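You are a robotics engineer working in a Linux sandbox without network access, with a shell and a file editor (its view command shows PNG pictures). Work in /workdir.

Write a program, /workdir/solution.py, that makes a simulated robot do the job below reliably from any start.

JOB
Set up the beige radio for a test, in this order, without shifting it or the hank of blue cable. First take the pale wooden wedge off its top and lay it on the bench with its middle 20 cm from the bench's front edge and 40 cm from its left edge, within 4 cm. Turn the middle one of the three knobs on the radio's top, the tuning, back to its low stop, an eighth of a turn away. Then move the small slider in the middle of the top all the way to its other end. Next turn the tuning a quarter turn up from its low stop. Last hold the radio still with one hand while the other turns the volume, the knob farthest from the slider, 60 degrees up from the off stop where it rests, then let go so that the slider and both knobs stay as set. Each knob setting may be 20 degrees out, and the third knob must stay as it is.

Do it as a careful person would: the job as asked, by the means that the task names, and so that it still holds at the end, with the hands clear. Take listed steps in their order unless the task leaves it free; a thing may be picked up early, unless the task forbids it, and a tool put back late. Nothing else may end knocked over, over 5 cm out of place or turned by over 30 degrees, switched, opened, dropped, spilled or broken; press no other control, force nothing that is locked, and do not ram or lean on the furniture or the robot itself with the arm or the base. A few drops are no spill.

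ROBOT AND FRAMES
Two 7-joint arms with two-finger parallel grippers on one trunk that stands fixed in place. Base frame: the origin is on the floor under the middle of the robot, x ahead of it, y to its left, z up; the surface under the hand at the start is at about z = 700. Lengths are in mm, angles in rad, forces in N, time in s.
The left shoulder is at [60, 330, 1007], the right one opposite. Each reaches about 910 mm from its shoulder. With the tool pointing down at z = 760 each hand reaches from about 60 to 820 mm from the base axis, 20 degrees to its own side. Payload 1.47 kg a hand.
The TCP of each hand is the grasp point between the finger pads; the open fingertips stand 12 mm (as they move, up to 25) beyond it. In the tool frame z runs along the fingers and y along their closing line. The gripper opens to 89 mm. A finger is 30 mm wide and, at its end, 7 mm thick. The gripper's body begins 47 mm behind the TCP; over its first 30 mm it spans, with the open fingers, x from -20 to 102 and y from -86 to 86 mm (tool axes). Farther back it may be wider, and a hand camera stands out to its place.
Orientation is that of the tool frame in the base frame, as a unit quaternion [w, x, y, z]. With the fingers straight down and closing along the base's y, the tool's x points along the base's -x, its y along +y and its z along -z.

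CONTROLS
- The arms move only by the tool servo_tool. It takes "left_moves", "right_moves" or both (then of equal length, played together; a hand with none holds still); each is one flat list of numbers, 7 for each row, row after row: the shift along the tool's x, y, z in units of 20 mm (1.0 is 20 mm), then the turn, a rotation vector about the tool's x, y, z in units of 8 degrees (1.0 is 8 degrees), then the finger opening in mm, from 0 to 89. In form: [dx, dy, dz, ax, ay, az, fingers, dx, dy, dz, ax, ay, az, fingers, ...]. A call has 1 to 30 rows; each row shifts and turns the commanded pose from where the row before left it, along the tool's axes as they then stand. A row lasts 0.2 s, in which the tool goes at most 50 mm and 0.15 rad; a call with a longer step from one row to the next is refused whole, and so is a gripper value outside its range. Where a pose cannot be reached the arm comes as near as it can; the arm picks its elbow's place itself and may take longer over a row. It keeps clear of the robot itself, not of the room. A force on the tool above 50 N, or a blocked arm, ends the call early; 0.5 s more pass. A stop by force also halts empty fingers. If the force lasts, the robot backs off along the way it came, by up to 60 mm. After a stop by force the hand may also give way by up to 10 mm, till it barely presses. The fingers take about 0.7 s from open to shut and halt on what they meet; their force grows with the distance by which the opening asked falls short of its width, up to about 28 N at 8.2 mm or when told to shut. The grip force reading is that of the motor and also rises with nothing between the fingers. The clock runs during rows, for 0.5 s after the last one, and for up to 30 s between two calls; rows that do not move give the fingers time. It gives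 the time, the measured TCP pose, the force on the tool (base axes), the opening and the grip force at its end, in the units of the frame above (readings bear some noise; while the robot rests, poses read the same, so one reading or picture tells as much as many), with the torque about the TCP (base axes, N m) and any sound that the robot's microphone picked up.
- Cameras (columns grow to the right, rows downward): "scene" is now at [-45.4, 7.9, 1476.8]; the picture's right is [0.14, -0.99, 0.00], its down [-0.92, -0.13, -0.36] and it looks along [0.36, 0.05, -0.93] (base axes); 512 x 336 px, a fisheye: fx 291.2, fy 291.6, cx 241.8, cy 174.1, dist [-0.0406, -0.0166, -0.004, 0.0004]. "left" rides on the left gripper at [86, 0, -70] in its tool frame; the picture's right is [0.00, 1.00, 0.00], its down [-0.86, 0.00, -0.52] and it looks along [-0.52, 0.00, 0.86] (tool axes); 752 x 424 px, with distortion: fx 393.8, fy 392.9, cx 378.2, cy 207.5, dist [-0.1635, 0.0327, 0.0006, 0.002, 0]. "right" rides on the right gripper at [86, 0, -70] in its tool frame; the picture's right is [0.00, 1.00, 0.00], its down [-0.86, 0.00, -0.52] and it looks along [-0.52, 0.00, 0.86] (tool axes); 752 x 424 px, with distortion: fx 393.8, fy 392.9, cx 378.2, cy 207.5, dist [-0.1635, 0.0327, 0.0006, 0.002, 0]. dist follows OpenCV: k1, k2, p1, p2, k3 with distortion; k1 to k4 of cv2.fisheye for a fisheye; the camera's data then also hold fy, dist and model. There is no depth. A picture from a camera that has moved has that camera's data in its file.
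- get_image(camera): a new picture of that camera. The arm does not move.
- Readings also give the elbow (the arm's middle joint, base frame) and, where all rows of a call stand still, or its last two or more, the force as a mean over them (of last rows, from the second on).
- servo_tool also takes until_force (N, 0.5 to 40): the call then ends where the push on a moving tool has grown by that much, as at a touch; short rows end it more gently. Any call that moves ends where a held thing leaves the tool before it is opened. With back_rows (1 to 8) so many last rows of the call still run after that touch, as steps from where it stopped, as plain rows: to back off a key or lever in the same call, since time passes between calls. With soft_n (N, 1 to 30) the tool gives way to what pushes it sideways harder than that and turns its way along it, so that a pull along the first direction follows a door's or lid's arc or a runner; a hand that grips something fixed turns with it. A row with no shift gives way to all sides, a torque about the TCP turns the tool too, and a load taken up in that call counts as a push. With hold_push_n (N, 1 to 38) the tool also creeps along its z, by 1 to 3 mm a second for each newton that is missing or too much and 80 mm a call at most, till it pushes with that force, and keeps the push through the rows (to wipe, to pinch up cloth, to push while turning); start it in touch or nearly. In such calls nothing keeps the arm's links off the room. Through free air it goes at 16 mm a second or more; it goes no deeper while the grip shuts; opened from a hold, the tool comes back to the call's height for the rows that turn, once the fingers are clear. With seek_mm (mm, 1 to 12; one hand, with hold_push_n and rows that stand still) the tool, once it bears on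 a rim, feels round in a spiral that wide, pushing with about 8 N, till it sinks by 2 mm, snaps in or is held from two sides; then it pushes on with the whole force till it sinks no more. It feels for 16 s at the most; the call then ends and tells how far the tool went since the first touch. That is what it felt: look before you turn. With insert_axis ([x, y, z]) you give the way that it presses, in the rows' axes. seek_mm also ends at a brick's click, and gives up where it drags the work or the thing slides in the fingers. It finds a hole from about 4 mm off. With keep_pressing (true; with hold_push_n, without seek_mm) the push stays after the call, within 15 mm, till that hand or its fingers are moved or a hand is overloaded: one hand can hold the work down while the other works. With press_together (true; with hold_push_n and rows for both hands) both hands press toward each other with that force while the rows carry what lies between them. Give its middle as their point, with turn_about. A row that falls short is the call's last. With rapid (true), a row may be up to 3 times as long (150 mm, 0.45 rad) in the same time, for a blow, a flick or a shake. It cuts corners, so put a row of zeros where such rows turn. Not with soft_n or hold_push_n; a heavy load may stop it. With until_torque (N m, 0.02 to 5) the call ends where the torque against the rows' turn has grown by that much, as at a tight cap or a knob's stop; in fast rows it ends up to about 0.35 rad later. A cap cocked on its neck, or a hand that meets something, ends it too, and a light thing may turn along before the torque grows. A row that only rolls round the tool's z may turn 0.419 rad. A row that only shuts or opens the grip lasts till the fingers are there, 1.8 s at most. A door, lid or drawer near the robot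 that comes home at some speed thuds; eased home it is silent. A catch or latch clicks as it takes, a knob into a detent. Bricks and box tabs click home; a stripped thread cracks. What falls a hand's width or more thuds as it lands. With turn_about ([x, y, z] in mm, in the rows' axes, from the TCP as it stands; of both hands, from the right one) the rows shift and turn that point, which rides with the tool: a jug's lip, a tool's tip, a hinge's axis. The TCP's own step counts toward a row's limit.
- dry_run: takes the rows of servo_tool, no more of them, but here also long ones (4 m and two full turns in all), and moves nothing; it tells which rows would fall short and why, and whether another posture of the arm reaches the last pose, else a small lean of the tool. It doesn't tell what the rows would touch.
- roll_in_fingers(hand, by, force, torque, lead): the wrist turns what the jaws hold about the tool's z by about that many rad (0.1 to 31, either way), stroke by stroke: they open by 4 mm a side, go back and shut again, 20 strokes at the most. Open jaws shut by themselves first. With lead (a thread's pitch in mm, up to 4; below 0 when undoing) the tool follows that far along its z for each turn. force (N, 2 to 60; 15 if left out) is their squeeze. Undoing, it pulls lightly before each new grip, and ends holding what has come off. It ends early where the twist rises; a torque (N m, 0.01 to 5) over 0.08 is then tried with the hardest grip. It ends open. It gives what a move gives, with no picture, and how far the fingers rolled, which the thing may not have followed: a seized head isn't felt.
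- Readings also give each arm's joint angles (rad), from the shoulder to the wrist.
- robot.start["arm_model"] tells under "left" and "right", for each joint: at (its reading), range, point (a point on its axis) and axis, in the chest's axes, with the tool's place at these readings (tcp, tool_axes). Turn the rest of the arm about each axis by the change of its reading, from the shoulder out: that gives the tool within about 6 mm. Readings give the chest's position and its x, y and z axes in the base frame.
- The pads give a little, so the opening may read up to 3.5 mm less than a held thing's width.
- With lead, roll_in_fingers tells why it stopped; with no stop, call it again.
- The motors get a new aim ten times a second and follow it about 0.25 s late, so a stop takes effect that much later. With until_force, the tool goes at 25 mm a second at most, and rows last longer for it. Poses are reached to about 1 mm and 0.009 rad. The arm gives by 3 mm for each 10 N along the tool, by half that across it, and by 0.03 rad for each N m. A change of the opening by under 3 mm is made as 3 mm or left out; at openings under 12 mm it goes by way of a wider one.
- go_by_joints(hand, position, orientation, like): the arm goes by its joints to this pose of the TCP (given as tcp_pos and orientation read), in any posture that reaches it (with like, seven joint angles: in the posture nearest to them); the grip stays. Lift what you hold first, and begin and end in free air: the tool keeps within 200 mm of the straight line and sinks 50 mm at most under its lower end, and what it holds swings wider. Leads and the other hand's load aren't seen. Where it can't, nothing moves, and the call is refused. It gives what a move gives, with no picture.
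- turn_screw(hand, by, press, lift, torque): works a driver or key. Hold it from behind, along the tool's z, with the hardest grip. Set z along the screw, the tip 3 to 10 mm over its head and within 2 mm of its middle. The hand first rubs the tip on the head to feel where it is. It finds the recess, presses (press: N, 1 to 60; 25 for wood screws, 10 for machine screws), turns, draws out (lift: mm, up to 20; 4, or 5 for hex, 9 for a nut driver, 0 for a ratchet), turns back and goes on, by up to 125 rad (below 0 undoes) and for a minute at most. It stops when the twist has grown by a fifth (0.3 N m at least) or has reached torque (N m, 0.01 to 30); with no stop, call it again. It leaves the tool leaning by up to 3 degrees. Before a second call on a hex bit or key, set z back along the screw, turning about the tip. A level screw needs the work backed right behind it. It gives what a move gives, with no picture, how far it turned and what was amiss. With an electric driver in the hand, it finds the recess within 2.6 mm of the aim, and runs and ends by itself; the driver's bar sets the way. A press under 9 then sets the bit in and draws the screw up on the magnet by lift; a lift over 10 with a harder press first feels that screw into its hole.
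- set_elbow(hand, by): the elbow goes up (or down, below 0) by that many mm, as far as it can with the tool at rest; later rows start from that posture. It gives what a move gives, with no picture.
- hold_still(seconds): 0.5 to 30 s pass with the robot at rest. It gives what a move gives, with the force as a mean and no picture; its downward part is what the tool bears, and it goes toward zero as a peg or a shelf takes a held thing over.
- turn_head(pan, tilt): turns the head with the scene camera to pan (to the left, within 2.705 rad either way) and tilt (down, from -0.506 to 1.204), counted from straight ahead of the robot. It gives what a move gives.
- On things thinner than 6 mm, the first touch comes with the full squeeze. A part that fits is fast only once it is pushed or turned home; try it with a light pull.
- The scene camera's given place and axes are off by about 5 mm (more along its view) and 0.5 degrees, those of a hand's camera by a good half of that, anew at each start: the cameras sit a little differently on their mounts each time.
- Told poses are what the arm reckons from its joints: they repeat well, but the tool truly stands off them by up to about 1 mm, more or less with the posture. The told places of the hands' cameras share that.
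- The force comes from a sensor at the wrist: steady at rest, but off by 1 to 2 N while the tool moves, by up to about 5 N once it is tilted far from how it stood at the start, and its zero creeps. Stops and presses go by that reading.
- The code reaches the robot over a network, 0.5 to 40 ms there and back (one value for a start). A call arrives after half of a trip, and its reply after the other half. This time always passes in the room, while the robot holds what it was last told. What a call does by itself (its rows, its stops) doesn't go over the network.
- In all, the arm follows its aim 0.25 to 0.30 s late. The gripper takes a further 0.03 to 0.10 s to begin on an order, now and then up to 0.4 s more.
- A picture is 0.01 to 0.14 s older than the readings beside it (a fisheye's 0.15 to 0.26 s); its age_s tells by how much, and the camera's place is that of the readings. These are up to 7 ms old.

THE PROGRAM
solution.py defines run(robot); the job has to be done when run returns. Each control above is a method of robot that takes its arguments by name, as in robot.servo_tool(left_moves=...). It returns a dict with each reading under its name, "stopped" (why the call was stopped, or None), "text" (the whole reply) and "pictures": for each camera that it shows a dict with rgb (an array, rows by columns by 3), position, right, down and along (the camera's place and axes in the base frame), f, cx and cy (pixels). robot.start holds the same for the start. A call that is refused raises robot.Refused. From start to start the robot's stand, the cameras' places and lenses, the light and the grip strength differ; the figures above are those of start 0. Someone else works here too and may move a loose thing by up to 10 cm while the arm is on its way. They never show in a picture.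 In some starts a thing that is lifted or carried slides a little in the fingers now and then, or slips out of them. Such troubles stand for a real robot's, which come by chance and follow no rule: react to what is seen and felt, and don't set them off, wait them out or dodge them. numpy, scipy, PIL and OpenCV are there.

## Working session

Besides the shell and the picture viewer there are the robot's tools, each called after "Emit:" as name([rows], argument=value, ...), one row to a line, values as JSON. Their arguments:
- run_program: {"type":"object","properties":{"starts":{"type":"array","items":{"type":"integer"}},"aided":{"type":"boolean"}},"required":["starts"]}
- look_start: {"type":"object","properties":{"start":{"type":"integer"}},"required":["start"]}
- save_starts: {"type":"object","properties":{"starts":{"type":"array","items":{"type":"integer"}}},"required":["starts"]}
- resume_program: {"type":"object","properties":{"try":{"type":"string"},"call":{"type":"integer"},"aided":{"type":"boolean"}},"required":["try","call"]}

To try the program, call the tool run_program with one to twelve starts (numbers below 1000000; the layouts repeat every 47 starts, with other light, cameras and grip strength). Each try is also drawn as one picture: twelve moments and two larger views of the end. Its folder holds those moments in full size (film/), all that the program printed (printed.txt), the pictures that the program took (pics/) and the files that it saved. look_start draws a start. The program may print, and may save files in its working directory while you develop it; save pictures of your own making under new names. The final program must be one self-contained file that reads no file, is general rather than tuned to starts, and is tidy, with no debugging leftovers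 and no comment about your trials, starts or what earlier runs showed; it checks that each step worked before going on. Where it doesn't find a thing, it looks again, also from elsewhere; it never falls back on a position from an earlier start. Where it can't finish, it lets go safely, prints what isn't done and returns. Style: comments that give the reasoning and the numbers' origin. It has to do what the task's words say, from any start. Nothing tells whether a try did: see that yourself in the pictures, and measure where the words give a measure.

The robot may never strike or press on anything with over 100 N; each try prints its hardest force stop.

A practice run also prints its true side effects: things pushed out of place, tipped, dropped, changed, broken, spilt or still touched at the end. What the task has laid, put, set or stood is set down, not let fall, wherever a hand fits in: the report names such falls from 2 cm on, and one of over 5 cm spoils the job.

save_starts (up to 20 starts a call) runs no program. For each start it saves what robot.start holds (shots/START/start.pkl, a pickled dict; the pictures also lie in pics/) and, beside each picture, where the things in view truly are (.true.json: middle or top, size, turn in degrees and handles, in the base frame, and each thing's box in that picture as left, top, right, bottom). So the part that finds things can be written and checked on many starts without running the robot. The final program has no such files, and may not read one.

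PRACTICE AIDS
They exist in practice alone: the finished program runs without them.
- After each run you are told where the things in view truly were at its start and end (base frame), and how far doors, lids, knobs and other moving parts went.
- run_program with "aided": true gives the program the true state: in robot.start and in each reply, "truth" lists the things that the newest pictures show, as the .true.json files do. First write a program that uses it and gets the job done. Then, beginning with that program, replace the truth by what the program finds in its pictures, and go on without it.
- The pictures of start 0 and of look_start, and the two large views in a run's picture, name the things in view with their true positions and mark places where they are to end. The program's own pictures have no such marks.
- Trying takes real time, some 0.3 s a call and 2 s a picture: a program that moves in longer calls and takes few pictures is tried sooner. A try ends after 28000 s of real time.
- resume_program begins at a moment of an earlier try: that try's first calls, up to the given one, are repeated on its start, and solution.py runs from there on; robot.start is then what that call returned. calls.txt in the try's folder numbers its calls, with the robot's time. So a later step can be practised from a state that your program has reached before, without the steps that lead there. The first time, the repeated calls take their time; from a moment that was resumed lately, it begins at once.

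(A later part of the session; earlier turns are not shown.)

```bash
cd /workdir; wc -l main.py; sed -n 1,420p main.py
```

```text
822 main.py
"""Set up the beige radio for a test.

The left hand's camera finds the bench's front left corner. The right hand's
camera is calibrated on the scene, then finds the radio by the marks on its top.
The right hand lays the wedge down, turns the knobs and pushes the slider; the
left hand presses on the radio while the volume is turned. Every step looks,
acts on what it sees, and looks again until the picture shows it done.

Lengths are in mm, forces in N, angles in degrees. A point on a level plane is
a complex number x + iy, so that turning it is a product.
"""
import itertools
from collections import namedtuple

import cv2
import numpy as np
from scipy import ndimage, optimize
from scipy.spatial.transform import Rotation


class Trouble(Exception):
    """Something was not seen, reached or felt as it has to be."""


# ------------------------------------------------------------------ outlines

def turned(degrees):
    return np.exp(1j * np.radians(degrees))


def xyz(point, z):
    point = np.asarray(point)
    return np.stack(np.broadcast_arrays(point.real, point.imag, z), axis=-1)


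def chain(*corners):
    """An outline: points 0.5 mm apart (row 0) and their normals (row 1).

    The normals point to the left of the way, which is the brighter side.
    """
    parts = []
    for a, b in zip(corners, corners[1:]):
        count = round(2 * abs(b - a))
        parts.append([a + (b - a) * (np.arange(count) + 0.5) / count, np.full(count, 1j * (b - a) / abs(b - a))])
    return np.hstack(parts)


def box(low, high):
    """The outline of a bright rectangle, from two opposite corners."""
    return chain(low, complex(high.real, low.imag), high, complex(low.real, high.imag), low)


def disc(middle, radius):
    """The outline of a bright disc."""
    outward = turned(np.linspace(0, 360, round(4 * np.pi * radius), endpoint=False))
    return np.array([middle + radius * outward, -outward])


def dark(outline):
    """The same outline with its bright and dark sides swapped."""
    return outline * [[1], [-1]]


# --------------------------------------------------------------- the things

# From the task: the bench's rough height, and the wedge's place, counted from
# the bench's front left corner.
BENCH_HEIGHT = 700
WEDGE_GOAL = 200 - 400j
BENCH_CORNER = chain(250 + 0j, 0j, -400j)

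# The radio's own shape, measured on level views of its top. Its frame has the
# origin on the tuning knob's axis, x toward its back and y toward its left.
RADIO_HEIGHT = 100
RADIO_TOP = (-13 - 68j, 83 + 199j)
RADIO_FOOT = -41                     # the front slopes out to this x
KNOBS = {"tone": 23.05j, "tuning": 0j, "volume": -23.05j}
KNOB_HEIGHT, KNOB_WIDTH = 12.2, 12.6
SLIDER_ENDS = (-1.2 + 62j, -1.2 + 50j)
SLIDER_HEIGHT, SLIDER_WIDTH = 6, 7.4
HOLD_SPOT = 132j                     # bare top, under the wedge's front and away from the controls
RADIO_PATCHES = np.hstack([
    dark(box(12.6 - 12.9j, 29.6 + 32.9j)),                             # the dial
    dark(box(21.1 + 14.1j, 27.1 + 30.1j)), box(21.1 - 10.5j, 27.1 + 7.5j),  # its two windows
    dark(disc(22.2 - 21.9j, 2.25)), dark(disc(22.2 - 31.9j, 2.25)),    # two dots beside it
    dark(chain(14.6 + 80j, 14.6 + 39.1j, 29.6 + 39.1j, 29.6 + 80j)),   # the grey strip's end
    dark(chain(54.8 + 30j, 54.8 - 41j))])                              # the handle's recess
# Rounded or raised edges shift with the viewpoint, so they serve only from afar.
RADIO_FROM_AFAR = np.hstack([RADIO_PATCHES, dark(chain(54.8 - 41j, 67 - 41j, 67 + 30j)),
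                             chain(-10 - 68j, 83.3 - 68j, 83.3 + 20j)])
# A knob's top, with its pointer along x. The pointer counts twice, as the rim is twice as long.
POINTER = dark(np.hstack([chain(0.5 - 0.6j, 4.6 - 0.6j), chain(4.6 + 0.6j, 0.5 + 0.6j)]))
KNOB_TOP = np.hstack([POINTER, POINTER, disc(0, 5.15)])
SLIDER_TOP = box(-3.4 - 3.7j, 3.4 + 3.7j)

# The wedge along x as (outline, mean height, mean width): lying flat, or on its side after a fall.
WEDGE_LENGTH = 57.6
WEDGE_SHAPES = ((chain(-28.8 - 11.2j, 28.8 - 4.3j, 28.8 + 4.3j, -28.8 + 11.2j, -28.8 - 11.2j), 12, 15.5),
                (box(-28.8 - 6j, 28.8 + 6j), 15.5, 12))
Wedge = namedtuple("Wedge", "score place turn width on_radio")


# ------------------------------------------------------------------- seeing

class Picture:
    """A hand camera's picture, whose told pose is put right by that camera's mount error."""

    def __init__(self, data, mount):
        self.rgb = np.ascontiguousarray(data["rgb"])
        self.mount = mount           # shift (mm) and turn (mrad), shared by all the camera's pictures
        self.told_place = np.array(data["position"], float)
        self.told_axes = np.column_stack([data["right"], data["down"], data["along"]])
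        self.lens = np.array([[data["f"], 0, data["cx"]], [0, data["fy"], data["cy"]], [0, 0, 1]])
        self.dist = np.array(data["dist"], float)

    def pose(self):
        return (self.told_place + self.told_axes @ self.mount[:3],
                self.told_axes @ Rotation.from_rotvec(self.mount[3:] / 1000).as_matrix())

    def colours(self, points):
        """The colours at a grid of points in the room, and which of them are in view."""
        place, axes = self.pose()
        x, y, depth = np.moveaxis((points - place) @ axes, -1, 0)
        x, y = x / np.maximum(depth, 1), y / np.maximum(depth, 1)
        r2 = x * x + y * y
        k1, k2, p1, p2, k3 = self.dist
        bulge = 1 + r2 * (k1 + r2 * (k2 + r2 * k3))
        u = (x * bulge + 2 * p1 * x * y + p2 * (r2 + 2 * x * x)) * self.lens[0, 0] + self.lens[0, 2]
        v = (y * bulge + 2 * p2 * x * y + p1 * (r2 + 2 * y * y)) * self.lens[1, 1] + self.lens[1, 2]
        rows, columns = self.rgb.shape[:2]
        seen = (depth > 1) & (u > 2) & (u < columns - 3) & (v > 2) & (v < rows - 3)
        u, v = np.float32(np.clip(u, 0, columns - 1)), np.float32(np.clip(v, 0, rows - 1))
        return np.maximum(cv2.remap(np.float32(self.rgb), u, v, cv2.INTER_CUBIC), 0), seen

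    def features(self):
        """SIFT features as rays in the camera's axes, with their descriptors."""
        grey = cv2.resize(cv2.cvtColor(self.rgb, cv2.COLOR_RGB2GRAY), None, fx=2, fy=2, interpolation=cv2.INTER_CUBIC)
        spots, looks = cv2.SIFT_create(2500, contrastThreshold=0.015).detectAndCompute(grey, None)
        if len(spots) < 2:
            raise Trouble("a picture is blank")
        # The enlargement moves pixel centres by 0.5, and SIFT's own doubling by 0.25 more.
        pixels = (np.array([[spot.pt] for spot in spots]) - 0.75) / 2
        flat = cv2.undistortPointsIter(pixels, self.lens, self.dist, None, None, (3, 30, 1e-8))[:, 0]
        rays = np.column_stack([flat, np.ones(len(flat))])
        return rays / np.linalg.norm(rays, axis=1, keepdims=True), looks


def calibrate(pictures):
    """Find a camera's mount error, in place, from its pictures of one scene.

    The told pose is off by some 3 mm, too much for knobs that stand 10 mm apart.
    The right mount is that with which the rays of matched features meet.
    """
    features = [picture.features() for picture in pictures]
    pairs = [(i, j, best.queryIdx, best.trainIdx)
             for i, j in itertools.combinations(range(len(pictures)), 2)
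             for best, other in cv2.BFMatcher().knnMatch(features[i][1], features[j][1], k=2)
             if best.distance < 0.7 * other.distance]
    if len(pairs) < 100:
        raise Trouble("the pictures have too little in common to calibrate the camera")
    views = np.array(pairs)[:, :2].T
    rays = np.array([(features[i][0][m], features[j][0][n]) for i, j, m, n in pairs]).swapaxes(0, 1)

    def misses(mount):
        """By how many pixels the pairs' rays miss, and which cross well and on the bench's things."""
        pictures[0].mount[:] = mount
        places, axes = map(np.array, zip(*(picture.pose() for picture in pictures)))
        a, b = np.einsum("snij,snj->sni", axes[views], rays)
        base, across = places[views[1]] - places[views[0]], np.cross(a, b)
        sine = np.linalg.norm(across, axis=1) + 1e-9
        ranges = np.array([(np.cross(base, ray) * across).sum(axis=1) for ray in (b, a)]) / sine ** 2
        pixels = (base * across).sum(axis=1) / sine / (np.hypot(*ranges) + 1e-9) * pictures[0].lens[0, 0]
        height = places[views[0], 2] + a[:, 2] * ranges[0] - BENCH_HEIGHT
        return pixels, (sine > 0.1) & (ranges.min(axis=0) > 60) & (ranges.max(axis=0) < 500) & (abs(height - 60) < 80)

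    mount = np.zeros(6)
    for limit in (20, 5, 2):         # false matches drop out as the fit tightens
        pixels, sound = misses(mount)
        use = sound & (abs(pixels) < limit)
        # The weak pull toward no error steadies whatever the views leave open.
        mount = optimize.least_squares(lambda m: np.r_[misses(m)[0][use], m / 10], mount,
                                       loss="soft_l1", f_scale=0.3).x
    pictures[0].mount[:] = mount


class Plan:
    """Pictures laid onto a level plane as seen from above, to fit outlines to.

    Edges are slopes of the logarithm of the colours (weighted by `mix`), cut to
    about unit length above the contrast `faint`. So light, colour cast and
    shadow matter little, and a score is the share of an outline that is seen.
    """

    def __init__(self, pictures, middle, z, reach, step, faint=0.03, mix=(1 / 3, 1 / 3, 1 / 3)):
        self.step, self.corner = step, middle - reach
        xs, ys = (np.arange(0, 2 * half, step) for half in (reach.real, reach.imag))
        self.points = self.corner + xs[:, None] + 1j * ys
        blur = max(step, 0.3)        # a pixel covers at least 0.3 mm
        edges = rgb = count = 0
        for picture in pictures:
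            colours, seen = picture.colours(xyz(self.points, z))
            light = cv2.GaussianBlur(np.log(colours + 10) @ np.float32(mix), (0, 0), blur / step)
            along_x, along_y = np.gradient(light, step)
            slope = along_x + 1j * along_y
            edges = edges + seen * slope / np.hypot(abs(slope), faint / blur)
            rgb, count = rgb + colours * seen[..., None], count + seen
        count = np.maximum(count, 1)
        self.edges, self.rgb = edges / count, rgb / count[..., None]

    def at(self, field, points):
        cells = (points - self.corner) / self.step
        return ndimage.map_coordinates(field, [cells.real, cells.imag], order=1)

    def fit(self, outline, turns, allowed=True, signed=True):
        """The best (score, place, turn) of an outline, with its origin on the allowed points.

        Squaring the edges and normals forgets which side is the brighter one.
        """
        power = 1 if signed else 2
        field, radius = self.edges ** power, abs(outline[0]).max()
        half = int(radius / self.step) + 2
        found = []
        for turn in turns:
            points, normals = outline * turned(turn)
            kernel = np.zeros((2 * half + 1, 2 * half + 1), complex)
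            cells = tuple(np.round(part / self.step).astype(int) + half for part in (points.real, points.imag))
            np.add.at(kernel, cells, normals ** power)
            scores = sum(cv2.filter2D(np.float32(part(field)), -1, np.float32(part(kernel)),
                                      borderType=cv2.BORDER_CONSTANT) for part in (np.real, np.imag))
            scores = np.where(allowed, scores, -np.inf)
            found.append((scores.max(), self.points.flat[scores.argmax()], turn))
        score, place, turn = max(found, key=lambda candidate: candidate[0])
        if score == -np.inf:
            return 0, place, turn

        def nudged(by):
            return place + complex(by[0], by[1]), turn + np.degrees(by[2] / radius)

        def misfit(by):
            origin, angle = nudged(by)
            points, normals = outline * turned(angle)
            return -np.mean(self.at(field, origin + points) * normals.conj() ** power).real

        simplex = np.vstack([np.zeros(3), self.step * np.eye(3)])
        best = optimize.minimize(misfit, simplex[0], method="Nelder-Mead",
                                 options={"initial_simplex": simplex, "xatol": 0.02})
        return (-best.fun, *nudged(best.x))


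class Radio:
    """Where the radio stands, and what its controls read in a picture."""

    def __init__(self):
        self.place, self.turn, self.top = 0j, 0.0, BENCH_HEIGHT + RADIO_HEIGHT

    def to_room(self, point):
        return self.place + point * turned(self.turn)

    def from_room(self, point):
        return (point - self.place) / turned(self.turn)

    def spot(self, picture):
        """Search all that the arms can reach for the radio, facing the robot within 40 degrees."""
        plan = Plan([picture], 700 + 0j, self.top, 350 + 500j, 1.5, faint=0.05)
        score, place, turn = plan.fit(RADIO_FROM_AFAR, range(-40, 41, 4))
        if score > 0.48:             # clutter with parallel edges scores up to 0.4, the radio 0.6
            self.place, self.turn = place, turn
        return score > 0.48

    def match(self, pictures, top):
        plan = Plan(pictures, self.to_room(22 + 15j), top, 75 + 95j, 0.5)
        return plan.fit(RADIO_PATCHES, self.turn + np.arange(-3, 4), abs(plan.points - self.place) < 12)

    def track(self, pictures):
        """Fit the radio closely, if it is about where it was last seen."""
        score, place, turn = self.match(pictures, self.top)
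        if score > 0.6:              # leaves room for a glare or a finger over part of the marks
            self.place, self.turn = place, turn
        return score > 0.6

    def measure_top(self, pictures):
        """Find the top's height: views from several sides agree best on the true plane."""
        self.top = optimize.minimize_scalar(lambda top: -self.match(pictures, top)[0], method="bounded",
                                            bounds=(self.top - 10, self.top + 10), options={"xatol": 0.2}).x

    def read_knob(self, picture, name):
        """How far a knob is turned up (clockwise); at the stop its pointer faces the radio's front."""
        middle = self.to_room(KNOBS[name])
        plan = Plan([picture], middle, self.top + KNOB_HEIGHT, 9 + 9j, 0.15)
        score, middle, turn = plan.fit(KNOB_TOP, range(0, 360, 6), abs(plan.points - middle) < 2)
        if score < 0.6:
            return None
        # Shading on the rim skews that fit, so lay a line through the dark stripe alone.
        grey = ndimage.gaussian_filter(plan.rgb.mean(axis=2), 2)
        along, across = np.linspace(0.9, 4, 12), np.linspace(-1.5, 1.5, 61)
        for _ in range(2):
            cuts = plan.at(grey, middle + turned(turn) * (along[:, None] + 1j * across))
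            halfway = (cuts.min(axis=1) + np.minimum(cuts[:, 0], cuts[:, -1])) / 2
            darkness = np.maximum(halfway[:, None] - cuts, 0) + 1e-9
            slope, offset = np.polyfit(along, darkness @ across / darkness.sum(axis=1), 1)
            middle, turn = middle + 1j * offset * turned(turn), turn + np.degrees(np.arctan(slope))
        # The knobs span 270 degrees; the wrap lies in the middle of the rest.
        return (self.turn + 180 - turn + 45) % 360 - 45

    def read_slider(self, picture):
        """The slider's middle in the radio's frame. It has the top's colour, so edges count either way."""
        track = np.mean(SLIDER_ENDS)
        plan = Plan([picture], self.to_room(track), self.top + SLIDER_HEIGHT, 18 + 18j, 0.25, faint=0.02)
        off = self.from_room(plan.points) - track
        score, place, _ = plan.fit(SLIDER_TOP, [self.turn], (abs(off.real) < 2) & (abs(off.imag) < 8), signed=False)
        return self.from_room(place) if score > 0.25 else None

    def find_wedge(self, picture, on_radio):
        """The wedge in a picture, on the radio's top or on the bench, or None."""
        ground = self.top if on_radio else self.top - RADIO_HEIGHT
        middle = self.to_room(np.mean(RADIO_TOP) if on_radio else -120 + 90j)
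        found = []
        # It gets onto its side only by a fall; on the radio, the handle would pass for that shape.
        for outline, height, width in WEDGE_SHAPES[:1 if on_radio else 2]:
            plan = Plan([picture], middle, ground + height, 130 + 180j if on_radio else 260 + 300j,
                        0.8 if on_radio else 1, faint=0.03 if on_radio else 0.06)
            local = self.from_room(plan.points)
            low, high = RADIO_TOP
            over_radio = ((local.real > (low.real if on_radio else RADIO_FOOT)) & (local.real < high.real)
                          & (local.imag > low.imag) & (local.imag < high.imag))
            # Wood is redder than blue throughout; that rules out the cable's bright strands.
            warmth = ndimage.gaussian_filter(np.log((plan.rgb[..., 0] + 5) / (plan.rgb[..., 2] + 5)), 1)
            wooden = ndimage.minimum_filter(warmth, 7) > 0.15
            found.append(Wedge(*plan.fit(outline, range(0, 360, 5), wooden & (over_radio == on_radio)),
                               width, on_radio))
        best = max(found, key=lambda wedge: wedge.score)
        return best if best.score > 0.78 else None      # streaks in the bench's grain reach 0.7


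# ------------------------------------------------------------------- moving

UP = np.array([0, 0, 1.0])
WIDE_OPEN = 89
FINGER_THICKNESS = 7
CAMERA_PLACE, CAMERA_VIEW = np.array([86, 0, -70]), np.array([-0.5165, 0, 0.8563])    # tool frame, as told

# Joint angles (rad) near which the wrist stays clear of its limits during each kind of work.
POSTURES = {"from the front": [1.0, 0.8, -0.6, 1.5, 0.14, 0.4, 0.55],
            "from the side": [-0.2, 0.9, 0.65, 1.5, 0.05, 0.4, -1.05],
            "holding": [0.35, 0.7, 0.0, 1.6, 0.0, 0.3, 0.1]}


def attitude(lean, heading, camera_ahead=True):
    """Tool axes: fingers down, leaning toward the heading, with a level closing line."""
    upright = np.diag([1, -1, -1] if camera_ahead else [-1, 1, -1])
    return Rotation.from_euler("yz", [-lean, heading], degrees=True).as_matrix() @ upright


def tip_corner(opening):
    """The point between the leaning fingers' lowest corners, in the tool frame.

    The fingers are 30 mm wide. They swing on 55 mm links, so that their tips
    stand 12 mm beyond the TCP when open and up to 25 mm as they close.
    """
    return np.array([-15, 0, np.sqrt(55 ** 2 - (opening / 2 - 9) ** 2) - 30])


class Hand:
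    """One arm. Rows are steps from the pose last commanded, so that pose is kept here."""

    def __init__(self, robot, side):
        self.robot, self.side = robot, side
        self.reading = robot.start
        self.place, self.axes = self.measured()
        self.opening = WIDE_OPEN
        self.posture = None
        self.mount = np.zeros(6)

    def measured(self):
        w, x, y, z = self.reading[self.side + "_orientation"]
        return np.array(self.reading[self.side + "_tcp_pos"], float), Rotation.from_quat([x, y, z, w]).as_matrix()

    def gap(self):
        return self.reading[self.side + "_finger_gap"]

    def force(self):
        """The mean force on the tool over the two rows of rest that ended the last move."""
        return np.array(self.reading.get(self.side + "_mean force", self.reading[self.side + "_force"]))

    def tip_height(self):
        place, axes = self.measured()
        return (place + axes @ tip_corner(self.gap()))[2]

    def follow(self, poses, **options):
        """Go through the poses and rest for two rows. False if the robot stopped on the way."""
        poses = poses + poses[-1:] * 2
        for first in range(0, len(poses), 30):
            rows, (place, axes) = [], (self.place, self.axes)
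            for next_place, next_axes in poses[first:first + 30]:
                turn = Rotation.from_matrix(axes.T @ next_axes).as_rotvec()
                rows += [*(axes.T @ (next_place - place) / 20), *(np.degrees(turn) / 8), self.opening]
                place, axes = next_place, next_axes
            self.reading = self.robot.servo_tool(**{self.side + "_moves": [float(v) for v in rows]}, **options)
            if self.reading["stopped"]:
                self.place, self.axes = self.measured()
                return False
            self.place, self.axes = place, axes
        return True

    def try_move(self, place, axes=None, step=40, **options):
        """Go in a straight line, in rows of at most `step` mm and 0.13 rad."""
        turn = Rotation.from_matrix(self.axes.T @ (self.axes if axes is None else axes)).as_rotvec()
        count = int(max(np.linalg.norm(place - self.place) / step, np.linalg.norm(turn) / 0.13)) + 1
        return self.follow([(self.place + share * (place - self.place),
                             self.axes @ Rotation.from_rotvec(share * turn).as_matrix())
                            for share in np.arange(1, count + 1) / count], **options)

    def move(self, place, axes=None, **options):
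        """Go in a straight line, and make sure that the tool got there."""
        if not self.try_move(place, axes, **options):
            raise Trouble(f"the {self.side} hand was stopped ({self.reading['stopped']})")
        if not self.arrived():
            raise Trouble(f"the {self.side} hand fell short of {np.round(place)}")

    def arrived(self):
```

```bash
cd /workdir; sed -n 420,900p main.py; cat dbg.py; cat lg.sh
```

```text
    def arrived(self):
        """Whether the free tool stands as commanded. If not, the robot counts on from where it stands."""
        place, axes = self.measured()
        if np.linalg.norm(place - self.place) < 4 and Rotation.from_matrix(axes.T @ self.axes).magnitude() < 0.05:
            return True
        self.place, self.axes = place, axes
        return False

    def move_tips(self, point, z, axes, opening=None, **options):
        """Bring the fingers' lowest corners, as they stand at that opening, to either side of a point."""
        corner = tip_corner(self.opening if opening is None else opening)
        self.move(xyz(point, z) - axes @ corner, axes, **options)

    def lower_tips(self, point, z, axes):
        """The last stretch down between things: slowly, and stopping at twice a moving tool's force noise."""
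        self.move_tips(point, z, axes, step=3, until_force=4)

    def grip(self, opening):
        self.opening = opening
        self.follow([(self.place, self.axes)])

    def feel(self, direction, reach, push, free=None, step=1.0):
        """Creep on until something pushes back by `push`; False if nothing does within reach.

        The force is steady only at rest, hence the single steps.
        """
        free = self.force() if free is None else free
        for _ in range(round(reach / step)):
            if (free - self.force()) @ direction > push:
                break
            self.try_move(self.place + step * direction)
        return (free - self.force()) @ direction > push

    def swing(self, point, angle, step):
        """Turn the tool clockwise about the upright axis through a point."""
        count = int(abs(angle) / step) + 1
        turns = Rotation.from_rotvec(np.outer(np.radians(-angle) * np.arange(1, count + 1) / count, UP)).as_matrix()
        pivot = xyz(point, 0)
        if not self.follow([(pivot + turn @ (self.place - pivot), turn @ self.axes) for turn in turns]):
            raise Trouble(f"the {self.side} hand was stopped ({self.reading['stopped']})")

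    def rise(self, z):
        if self.place[2] < z:
            self.try_move(np.array([*self.place[:2], z]), step=20)
            self.arrived()

    def change_posture(self, posture, place, axes):
        """Go by the joints, which may swing wide and sink 50 mm: so first rise to the new place's height."""
        if posture != self.posture:
            self.rise(place[2])
            x, y, z, w = Rotation.from_matrix(axes).as_quat()
            self.reading = self.robot.go_by_joints(hand=self.side, position=[float(v) for v in place],
                                                   orientation=[float(v) for v in (w, x, y, z)],
                                                   like=POSTURES[posture])
            if self.reading["stopped"]:
                self.place, self.axes = self.measured()
                raise Trouble(f"the {self.side} arm was stopped ({self.reading['stopped']})")
            self.place, self.axes, self.posture = place, axes, posture

    def picture(self):
        return Picture(self.robot.get_image(camera=self.side)["pictures"][self.side], self.mount)

    def look_at(self, point, z, axes, distance):
        """A picture centred on a point, as nearly as the arm can, with the fingers opened out of the view."""
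        self.opening = WIDE_OPEN
        if not self.try_move(xyz(point, z) - axes @ (CAMERA_PLACE + distance * CAMERA_VIEW), axes):
            raise Trouble(f"the {self.side} hand was stopped ({self.reading['stopped']})")
        self.arrived()
        return self.picture()


# ------------------------------------------------------------------ the job

TRIES = 4
CLEAR_HEIGHT = 190      # over the radio's top: 50 mm of sinking and the open gripper's 86 still clear the cable
HOVER = 30              # fingertips over the radio's top: above the knobs and the cable's 23 mm
WEDGE_LEAN = 55         # keeps the fingers' upper corners off the cable that lies right behind the wedge
FRONT_LEAN = 35         # the camera then looks almost straight down
# At 45 degrees the fingers' corners form a V that takes one knob and slopes
# away over its neighbours. That needs the fingers to close across the row, while
# the arm's reach bounds the heading at 80: so headings of 57 to 80 make a stroke.
KNOB_LEAN, KNOB_HEADING, KNOB_STROKE = 45, 68.5, 23
HOLD_FORCE = 8          # well above the 3 N that slide the bare radio


class Job:
    def __init__(self, robot):
        self.robot = robot
        self.left, self.right = Hand(robot, "left"), Hand(robot, "right")
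        self.radio = Radio()
        self.top_felt = None         # the top's height for the fingers; a touch betters the pictures' value
        self.goal = None
        self.slider_goal = None
        self.tone_before = None
        self.release = None          # the opening that frees what the right hand holds
        self.carrying = self.wedge_laid = False

    def achieve(self, look, act):
        """Look for what is amiss and act on it, until a look finds nothing amiss."""
        for tries_left in range(TRIES, -1, -1):
            amiss = look()
            if amiss is None:
                return
            if tries_left:
                try:
                    act(amiss)
                except Trouble as trouble:
                    print(f"Looking again, because {trouble}.")
                    self.let_go()
        raise Trouble(f"it was still amiss after {TRIES} tries")

    def let_go(self):
        """Free the right hand without dropping or dragging anything, and lift it off."""
        if self.carrying and self.right.gap() > self.right.opening + 3:
            self.set_down()
        if self.release is not None:
            self.right.grip(self.release)
        self.carrying, self.release = False, None
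        self.right.rise(min(self.right.place[2] + 60, self.radio.top + CLEAR_HEIGHT))

    def withdraw(self):
        self.let_go()
        for hand in (self.right, self.left):
            hand.rise(self.radio.top + CLEAR_HEIGHT)

    def face(self, posture):
        """Bring the right arm into a posture, high in front of the radio; give the axes to look with."""
        lean, heading = (FRONT_LEAN, 0) if posture == "from the front" else (KNOB_LEAN, KNOB_HEADING)
        axes = attitude(lean, self.radio.turn + heading)
        self.right.change_posture(posture, xyz(self.radio.to_room(-70 + 20j), self.radio.top + CLEAR_HEIGHT), axes)
        return axes

    def study_top(self, posture, point, read):
        """Look at a point of the top, fit the radio anew and read the picture; failing that, from elsewhere.

        Looking in the posture that then does the work cancels most of the arm's own error.
        """
        for aside, distance in ((0, 180), (-15 + 20j, 210), (-10 - 25j, 195), (-30, 300)):
            axes = self.face(posture)
            picture = self.right.look_at(self.radio.to_room(point + aside), self.radio.top, axes, distance)
            if self.radio.track([picture]) or (self.radio.spot(picture) and self.radio.track([picture])):
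                reading = read(picture)
                if reading is not None:
                    return reading
        raise Trouble("the radio's controls can't be made out")

    # Finding the radio and the bench

    def find_things(self):
        # The left hand waits beside the radio's place, looking down past the bench's front edge.
        self.left.move(xyz(400 + 380j, BENCH_HEIGHT + 420), attitude(-22, 0, camera_ahead=False))
        self.find_radio()
        self.find_goal()

    def find_radio(self):
        # From 400 mm up, one picture covers a metre's width of the bench's far half.
        for point in (480 - 60j, 420 - 250j, 420 + 100j, 540 - 120j):
            self.right.rise(BENCH_HEIGHT + 400)
            self.right.move(xyz(point, BENCH_HEIGHT + 400), attitude(0, 0, camera_ahead=self.right.posture is not None))
            overview = self.right.picture()
            if self.radio.spot(overview) and self.survey_radio(overview):
                return
        raise Trouble("the radio isn't to be seen")

    def survey_radio(self, overview):
        """Calibrate the right camera on views that differ in roll, lean and distance, and fit the radio."""
        pictures = []
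        for posture, lean, heading, distance in ((None, 12, 20, 300), ("from the side", 45, 70, 180),
                                                 ("from the side", 62, 60, 240), ("from the front", 60, 0, 230),
                                                 ("from the front", 45, 0, 175), ("from the front", 32, 0, 260)):
            if posture:
                self.face(posture)
            axes = attitude(lean, self.radio.turn + heading, camera_ahead=self.right.posture is not None)
            pictures.append(self.right.look_at(self.radio.to_room(15 + 25j), self.radio.top, axes, distance))
        calibrate([overview] + pictures)
        self.radio.measure_top(pictures)
        self.top_felt = self.radio.top
        return self.radio.track(pictures)

    def find_goal(self):
        """Fit the bench's corner. Its edges agree between views, while the floor's lines below don't."""
        pictures = []
        for point in (400 + 380j, 380 + 470j, 330 + 330j, 460 + 540j, 300 + 560j):
            self.left.move(xyz(point, self.left.place[2]))
            pictures.append(self.left.picture())
            if len(pictures) > 1:
                # Glare makes the floor now brighter, now darker than the wood, but never as orange.
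                plan = Plan(pictures, 480 + 400j, self.radio.top - RADIO_HEIGHT, 400 + 500j, 3, 0.04, (1.2, 0, -1))
                score, corner, turn = plan.fit(BENCH_CORNER, range(-20, 21))
                if score > 0.7:      # either edge alone gives 0.6 at most
                    self.goal = corner + WEDGE_GOAL * turned(turn)
                    return
        raise Trouble("the bench's front left corner isn't to be seen")

    # The wedge

    def lay_wedge(self):
        self.achieve(self.misplaced_wedge, self.move_wedge)

    def misplaced_wedge(self):
        """The wedge, unless it lies within half of the task's 40 mm of its goal."""
        radio, bench = self.radio, self.radio.top - RADIO_HEIGHT
        views = [(radio.to_room(20 + 90j), radio.top, 0, 240), (self.goal, bench, 25, 300),
                 (radio.to_room(-90 + 110j), bench, 10, 340), (radio.to_room(40j), radio.top, 0, 300),
                 (self.goal - 60 - 120j, bench, 20, 380), (radio.to_room(-60 + 220j), bench, 25, 380)]
        if self.wedge_laid:
            views.insert(0, views.pop(1))
        self.face("from the front")
        self.right.rise(radio.top + 70)
        for point, z, heading, distance in views:
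            picture = self.right.look_at(point, z, attitude(FRONT_LEAN, heading), distance)
            if z > bench and not radio.track([picture]) and radio.spot(picture):
                radio.track([picture])
            wedge = radio.find_wedge(picture, on_radio=z > bench)
            if wedge:
                return wedge if wedge.on_radio or abs(wedge.place - self.goal) > 20 else None
        raise Trouble("the wedge isn't to be seen")

    def move_wedge(self, wedge):
        self.pick_up(wedge)
        hand, bench = self.right, self.top_felt - RADIO_HEIGHT
        ahead = turned(self.radio.turn)
        # Draw it forward off the cable, lift it over the controls' height, and take it past the radio's foot.
        hand.move(hand.place + xyz(-5 * ahead, 5), step=3)
        hand.move(hand.place + xyz(-8 * ahead, 13), step=6)
        way = self.radio.from_room(wedge.place).real - (RADIO_FOOT - 50)
        if way > 0:
            hand.move(hand.place + xyz(-way * ahead, 0), step=20)
        # Heading 25 points away from the right shoulder, which leaves the forearm room near the body.
        hand.move_tips(self.goal, bench + 18, attitude(WEDGE_LEAN, 25), hand.gap(), step=20)
        if hand.gap() < hand.opening + 3:
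            raise Trouble("the wedge has left the fingers")
        self.let_go()
        self.wedge_laid = True

    def pick_up(self, wedge):
        """Grip the wedge by its ends, or across if the arm can't face its side."""
        hand = self.right
        ground = self.top_felt if wedge.on_radio else self.top_felt - RADIO_HEIGHT
        # Look again from right above it, until it is where the last picture showed it.
        for _ in range(TRIES):
            heading = (wedge.turn + 30) % 90 - 30
            by_ends = round((wedge.turn - heading) / 90) % 2 == 1
            width = WEDGE_LENGTH if by_ends else wedge.width
            axes = attitude(WEDGE_LEAN, heading)
            hand.opening = width + (10.5 if by_ends else 20)
            hand.rise(self.top_felt + HOVER + 20)
            hand.move_tips(wedge.place, self.top_felt + HOVER + 5, axes, step=25)
            if not wedge.on_radio:
                hand.lower_tips(wedge.place, ground + HOVER + 5, axes)
            before, wedge = wedge, self.radio.find_wedge(hand.picture(), wedge.on_radio)
            if wedge is None:
                raise Trouble("the wedge is no longer under the hand")
            if abs(wedge.place - before.place) < 4 and abs((wedge.turn - before.turn + 90) % 180 - 90) < 6:
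                break
        else:
            raise Trouble("the wedge keeps moving")
        # The corners sit a little short of its middle, as more of the fingers' ends lies beyond them.
        point = wedge.place - 1.5 * turned(heading)
        hand.lower_tips(point, ground + 4, axes)
        if not hand.feel(-UP, 9, 1.2) or abs(hand.tip_height() - ground) > 3.5:
            raise Trouble("the fingertips didn't touch down beside the wedge")
        ground = hand.tip_height()
        if wedge.on_radio:
            self.top_felt = ground
        hand.move_tips(point, ground + 1.5, axes, width, step=3)
        self.release = hand.opening + 6
        hand.grip(width + 2)         # meet it slowly, so that it centres itself without a knock
        hand.grip(width - 11)        # the full squeeze comes at 8.2 mm, and the pads give by up to 3.5
        if not width - 6 < hand.gap() < width + 6:
            raise Trouble("the fingers didn't close on the wedge")
        self.carrying = True

    def set_down(self):
        """Lower the wedge until something bears it. It may have slid down in the fingers, so touch all the way."""
        hand = self.right
        drop = hand.tip_height() - (self.top_felt - RADIO_HEIGHT + 5)
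        hand.try_move(hand.place - max(drop, 0) * UP, step=2, until_force=2.5)
        hand.grip(hand.opening)
        hand.feel(-UP, 25, 1.2)

    # The knobs

    def knob_amiss(self, name, goal, slack):
        """The turn that a knob still needs, or None if it is within the slack."""
        angle = self.study_top("from the side", KNOBS[name], lambda picture: self.radio.read_knob(picture, name))
        return None if abs(goal - angle) <= slack else goal - angle

    def turn_knob(self, name, angle):
        """Turn a knob clockwise in equal strokes, swinging the hand about the knob's axis."""
        hand, point = self.right, self.radio.to_room(KNOBS[name])
        strokes = int(np.ceil(abs(angle) / KNOB_STROKE))
        stroke = angle / strokes
        axes = attitude(KNOB_LEAN, self.radio.turn + KNOB_HEADING + stroke / 2)
        hand.opening = self.release = KNOB_WIDTH + 8.4       # 4 mm of play on either side
        hand.move_tips(point, self.top_felt + HOVER, axes, step=20)
        hand.lower_tips(point, self.top_felt + 4, axes)      # just over the knob's 2.5 mm skirt
        for done in range(strokes):
            if done:
                hand.swing(point, -stroke, 6)
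            hand.grip(KNOB_WIDTH - 2.1)      # about 10 N: turns the knob, yet slips at its stop
            hand.swing(point, stroke, 2.5)
            hand.grip(self.release)
        self.let_go()

    def tuning_to_stop(self):
        self.tone_before = self.study_top("from the side", 0j, lambda picture: self.radio.read_knob(picture, "tone"))
        # Pointers read to about a degree. Six more make up for slip and seat the knob on its stop.
        self.achieve(lambda: self.knob_amiss("tuning", 0, 3), lambda angle: self.turn_knob("tuning", angle - 6))

    def set_knob(self, name, goal):
        """Set a knob to within a third of the task's 20 degrees."""
        self.achieve(lambda: self.knob_amiss(name, goal, 7), lambda angle: self.turn_knob(name, angle))

    # The slider

    def move_slider(self):
        self.achieve(self.slider_amiss, self.push_slider)

    def slider_amiss(self):
        """The slider's place, unless it is at the end far from where it was first seen."""
        place = self.study_top("from the front", np.mean(SLIDER_ENDS) - 10j, self.radio.read_slider)
        if self.slider_goal is None:
            self.slider_goal = max(SLIDER_ENDS, key=lambda end: abs(end - place))
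        return None if abs((place - self.slider_goal).imag) < 1 else place

    def push_slider(self, place):
        """Push the slider with the flat side of the shut fingers until its end is felt."""
        hand, radio = self.right, self.radio
        way = 1j * np.sign((self.slider_goal - np.mean(SLIDER_ENDS)).imag)
        behind = FINGER_THICKNESS + SLIDER_WIDTH / 2
        # Come down 4 mm behind it; on the knobs' side there is room for only 1.3.
        begin = place - way * (behind + (4 if way.imag < 0 else 1.3))
        axes, z = attitude(FRONT_LEAN, radio.turn), self.top_felt + 2
        hand.opening = 0
        hand.move_tips(radio.to_room(begin), self.top_felt + HOVER, axes, step=20)
        hand.lower_tips(radio.to_room(begin), z, axes)
        free = hand.force()
        hand.move_tips(radio.to_room(self.slider_goal - way * behind), z, axes, step=1)
        # It runs at 1.5 N and the radio would slide at 3, so a push in between marks the end.
        direction = xyz(way * turned(radio.turn), 0)
        hand.feel(direction, 2.5, 2.3, free, step=0.5)
        hand.move(hand.place - 3 * direction, step=2)
        self.let_go()

    # Holding the radio for the volume

    def set_volume(self):
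        self.achieve(lambda: self.knob_amiss("volume", 60, 7), self.turn_volume)
        self.left.rise(self.radio.top + CLEAR_HEIGHT)
        self.left.move(xyz(self.radio.to_room(HOLD_SPOT - 150 + 250j), self.left.place[2]))

    def turn_volume(self, angle):
        self.hold_radio()
        # The press may have settled the radio a little, so fit it again.
        self.turn_knob("volume", self.knob_amiss("volume", 60, 0) or angle)

    def hold_radio(self):
        """Press the left fingertips straight down on the top; it is too deep for the gripper to span."""
        hand, radio = self.left, self.radio
        axes = attitude(FRONT_LEAN, radio.turn - 20)         # the heading along which the left arm comes
        hand.change_posture("holding", xyz(radio.to_room(HOLD_SPOT - 80 + 80j), radio.top + CLEAR_HEIGHT), axes)
        hand.rise(self.top_felt + HOVER + 30)
        hand.opening = 30            # two tips this far apart also stop the radio from turning
        hand.move_tips(radio.to_room(HOLD_SPOT), self.top_felt + HOVER + 10, axes, step=25)
        hand.lower_tips(radio.to_room(HOLD_SPOT), self.top_felt + 4, axes)
        if not hand.feel(-UP, 16, HOLD_FORCE) or abs(hand.tip_height() - self.top_felt) > 4:
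            hand.rise(self.top_felt + HOVER + 30)
            raise Trouble("the left hand didn't come to bear on the radio's top")

    def check_all(self):
        """With the hands off, see that everything has stayed as set."""
        def read(picture):
            readings = [self.radio.read_knob(picture, name) for name in KNOBS] + [self.radio.read_slider(picture)]
            return None if None in readings else readings

        tone, tuning, volume, slider = self.study_top("from the front", 20j, read)
        short = abs((slider - self.slider_goal).imag)
        print(f"Tuning {tuning:.0f}, volume {volume:.0f}, third knob moved by {tone - self.tone_before:.0f} degrees;"
              f" slider {short:.1f} mm from its end.")
        self.lay_wedge()
        if abs(tuning - 90) > 20 or abs(volume - 60) > 20 or abs(tone - self.tone_before) > 7 or short > 2:
            raise Trouble("a control isn't as it should be")


def run(robot):
    job = Job(robot)
    steps = [("find the radio and the bench's corner", job.find_things),
             ("lay the wedge on the bench", job.lay_wedge),
             ("turn the tuning to its low stop", job.tuning_to_stop),
             ("move the slider to its other end", job.move_slider),
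             ("turn the tuning a quarter turn up", lambda: job.set_knob("tuning", 90)),
             ("hold the radio and turn the volume 60 degrees up", job.set_volume),
             ("see that all stays as set", job.check_all)]
    try:
        while steps:
            steps[0][1]()
            steps.pop(0)
        print("The radio is set up.")
    except (Trouble, robot.Refused) as trouble:
        print(f"Stopped, because {trouble}. Not done: {'; '.join(name for name, _ in steps)}.")
    finally:
        job.withdraw()


# ---- debug wrapper (practice only)
import pickle as _pk
np.set_printoptions(precision=1,suppress=True,linewidth=220)
_L=open('log.txt','w')
def _log(*a): print(*a,file=_L,flush=True)
class _Spy:
    def __init__(s,r): s.r=r;s.start=r.start;s.Refused=r.Refused;s.n=0
    def __getattr__(s,k):
        fn=getattr(s.r,k)
        def call(**kw):
            import sys
            s.n+=1;f=sys._getframe(1);names=[]
            while f and len(names)<9:
                if f.f_code.co_name not in('follow','try_move','<lambda>','achieve','run','_run','move','inner'): names.append(f.f_code.co_name)
                f=f.f_back
            o=fn(**kw);T={t['name']:t for t in o.get('truth',[]) or []}
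            tr=' '.join(f"{n.split()[-2]}={t['now']}" for n,t in T.items() if 'now' in t and 'radio' in n)+' '+' '.join(str(T[n]['centre'])+str(T[n].get('yaw')) for n in('portable radio','pale wooden wedge') if n in T)
            if k=='get_image':
                _pk.dump(o,open(f'p{s.n:03d}.pkl','wb'));_log(s.n,'pic','<'.join(names[1:3]),tr)
            else:
                h='left' if 'left_moves' in kw or kw.get('hand')=='left' else 'right'
                w,x,y,z=o[h+'_orientation'];R=Rotation.from_quat([x,y,z,w]).as_matrix()
                tip=np.array(o[h+'_tcp_pos'])+R@tip_corner(o[h+'_finger_gap'])
                _log(s.n,'%.0fs'%o['clock'],h[0],'<'.join(names[:2]),'tip',tip,'F',np.array(o.get(h+'_mean force',o[h+'_force'])),'gap',o[h+'_finger_gap'],o[h+'_finger_force'],('LF %s'%o['left_force'][2]) if h=='right' and abs(o['left_force'][2])>3 else '',o['stopped'] or '',[o[k] for k in o if 'sound' in k] or '',o[h+'_joint angles'] if k!='servo_tool' else '')
            return o
        return call
def _wrap(cls,name,show):
    fn=getattr(cls,name)
    def inner(self,*a,**k):
        r=fn(self,*a,**k);_log('   >',name,show(self,a,k,r));return r
    setattr(cls,name,inner)
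_c=lambda p:'None' if p is None else '%.1f,%.1f'%(p.real,p.imag)
_wrap(Plan,'fit',lambda s,a,k,r:'n%d %.2f %s %.1f'%(a[0].shape[1],r[0],_c(r[1]),r[2]))
_wrap(Radio,'measure_top',lambda s,a,k,r:s.top)
_wrap(Radio,'read_knob',lambda s,a,k,r:(a[1],r and round(float(r),1)))
_wrap(Radio,'read_slider',lambda s,a,k,r:_c(r))
_wrap(Job,'find_goal',lambda s,a,k,r:(_c(s.goal),s.right.mount))
_run=run
def run(robot): _run(_Spy(robot))
#!/bin/bash
sed -e 's/  */ /g; s/\[ /[/g; s/, /,/g; s/\.0\b//g; s/survey_radio/sr/; s/move_tips/mt/; s/study_top/st/; s/turn_knob/tk/; s/stopped in row/STOP/' $1 | grep -v "fit n1017" | cut -c1-${2:-150}
```

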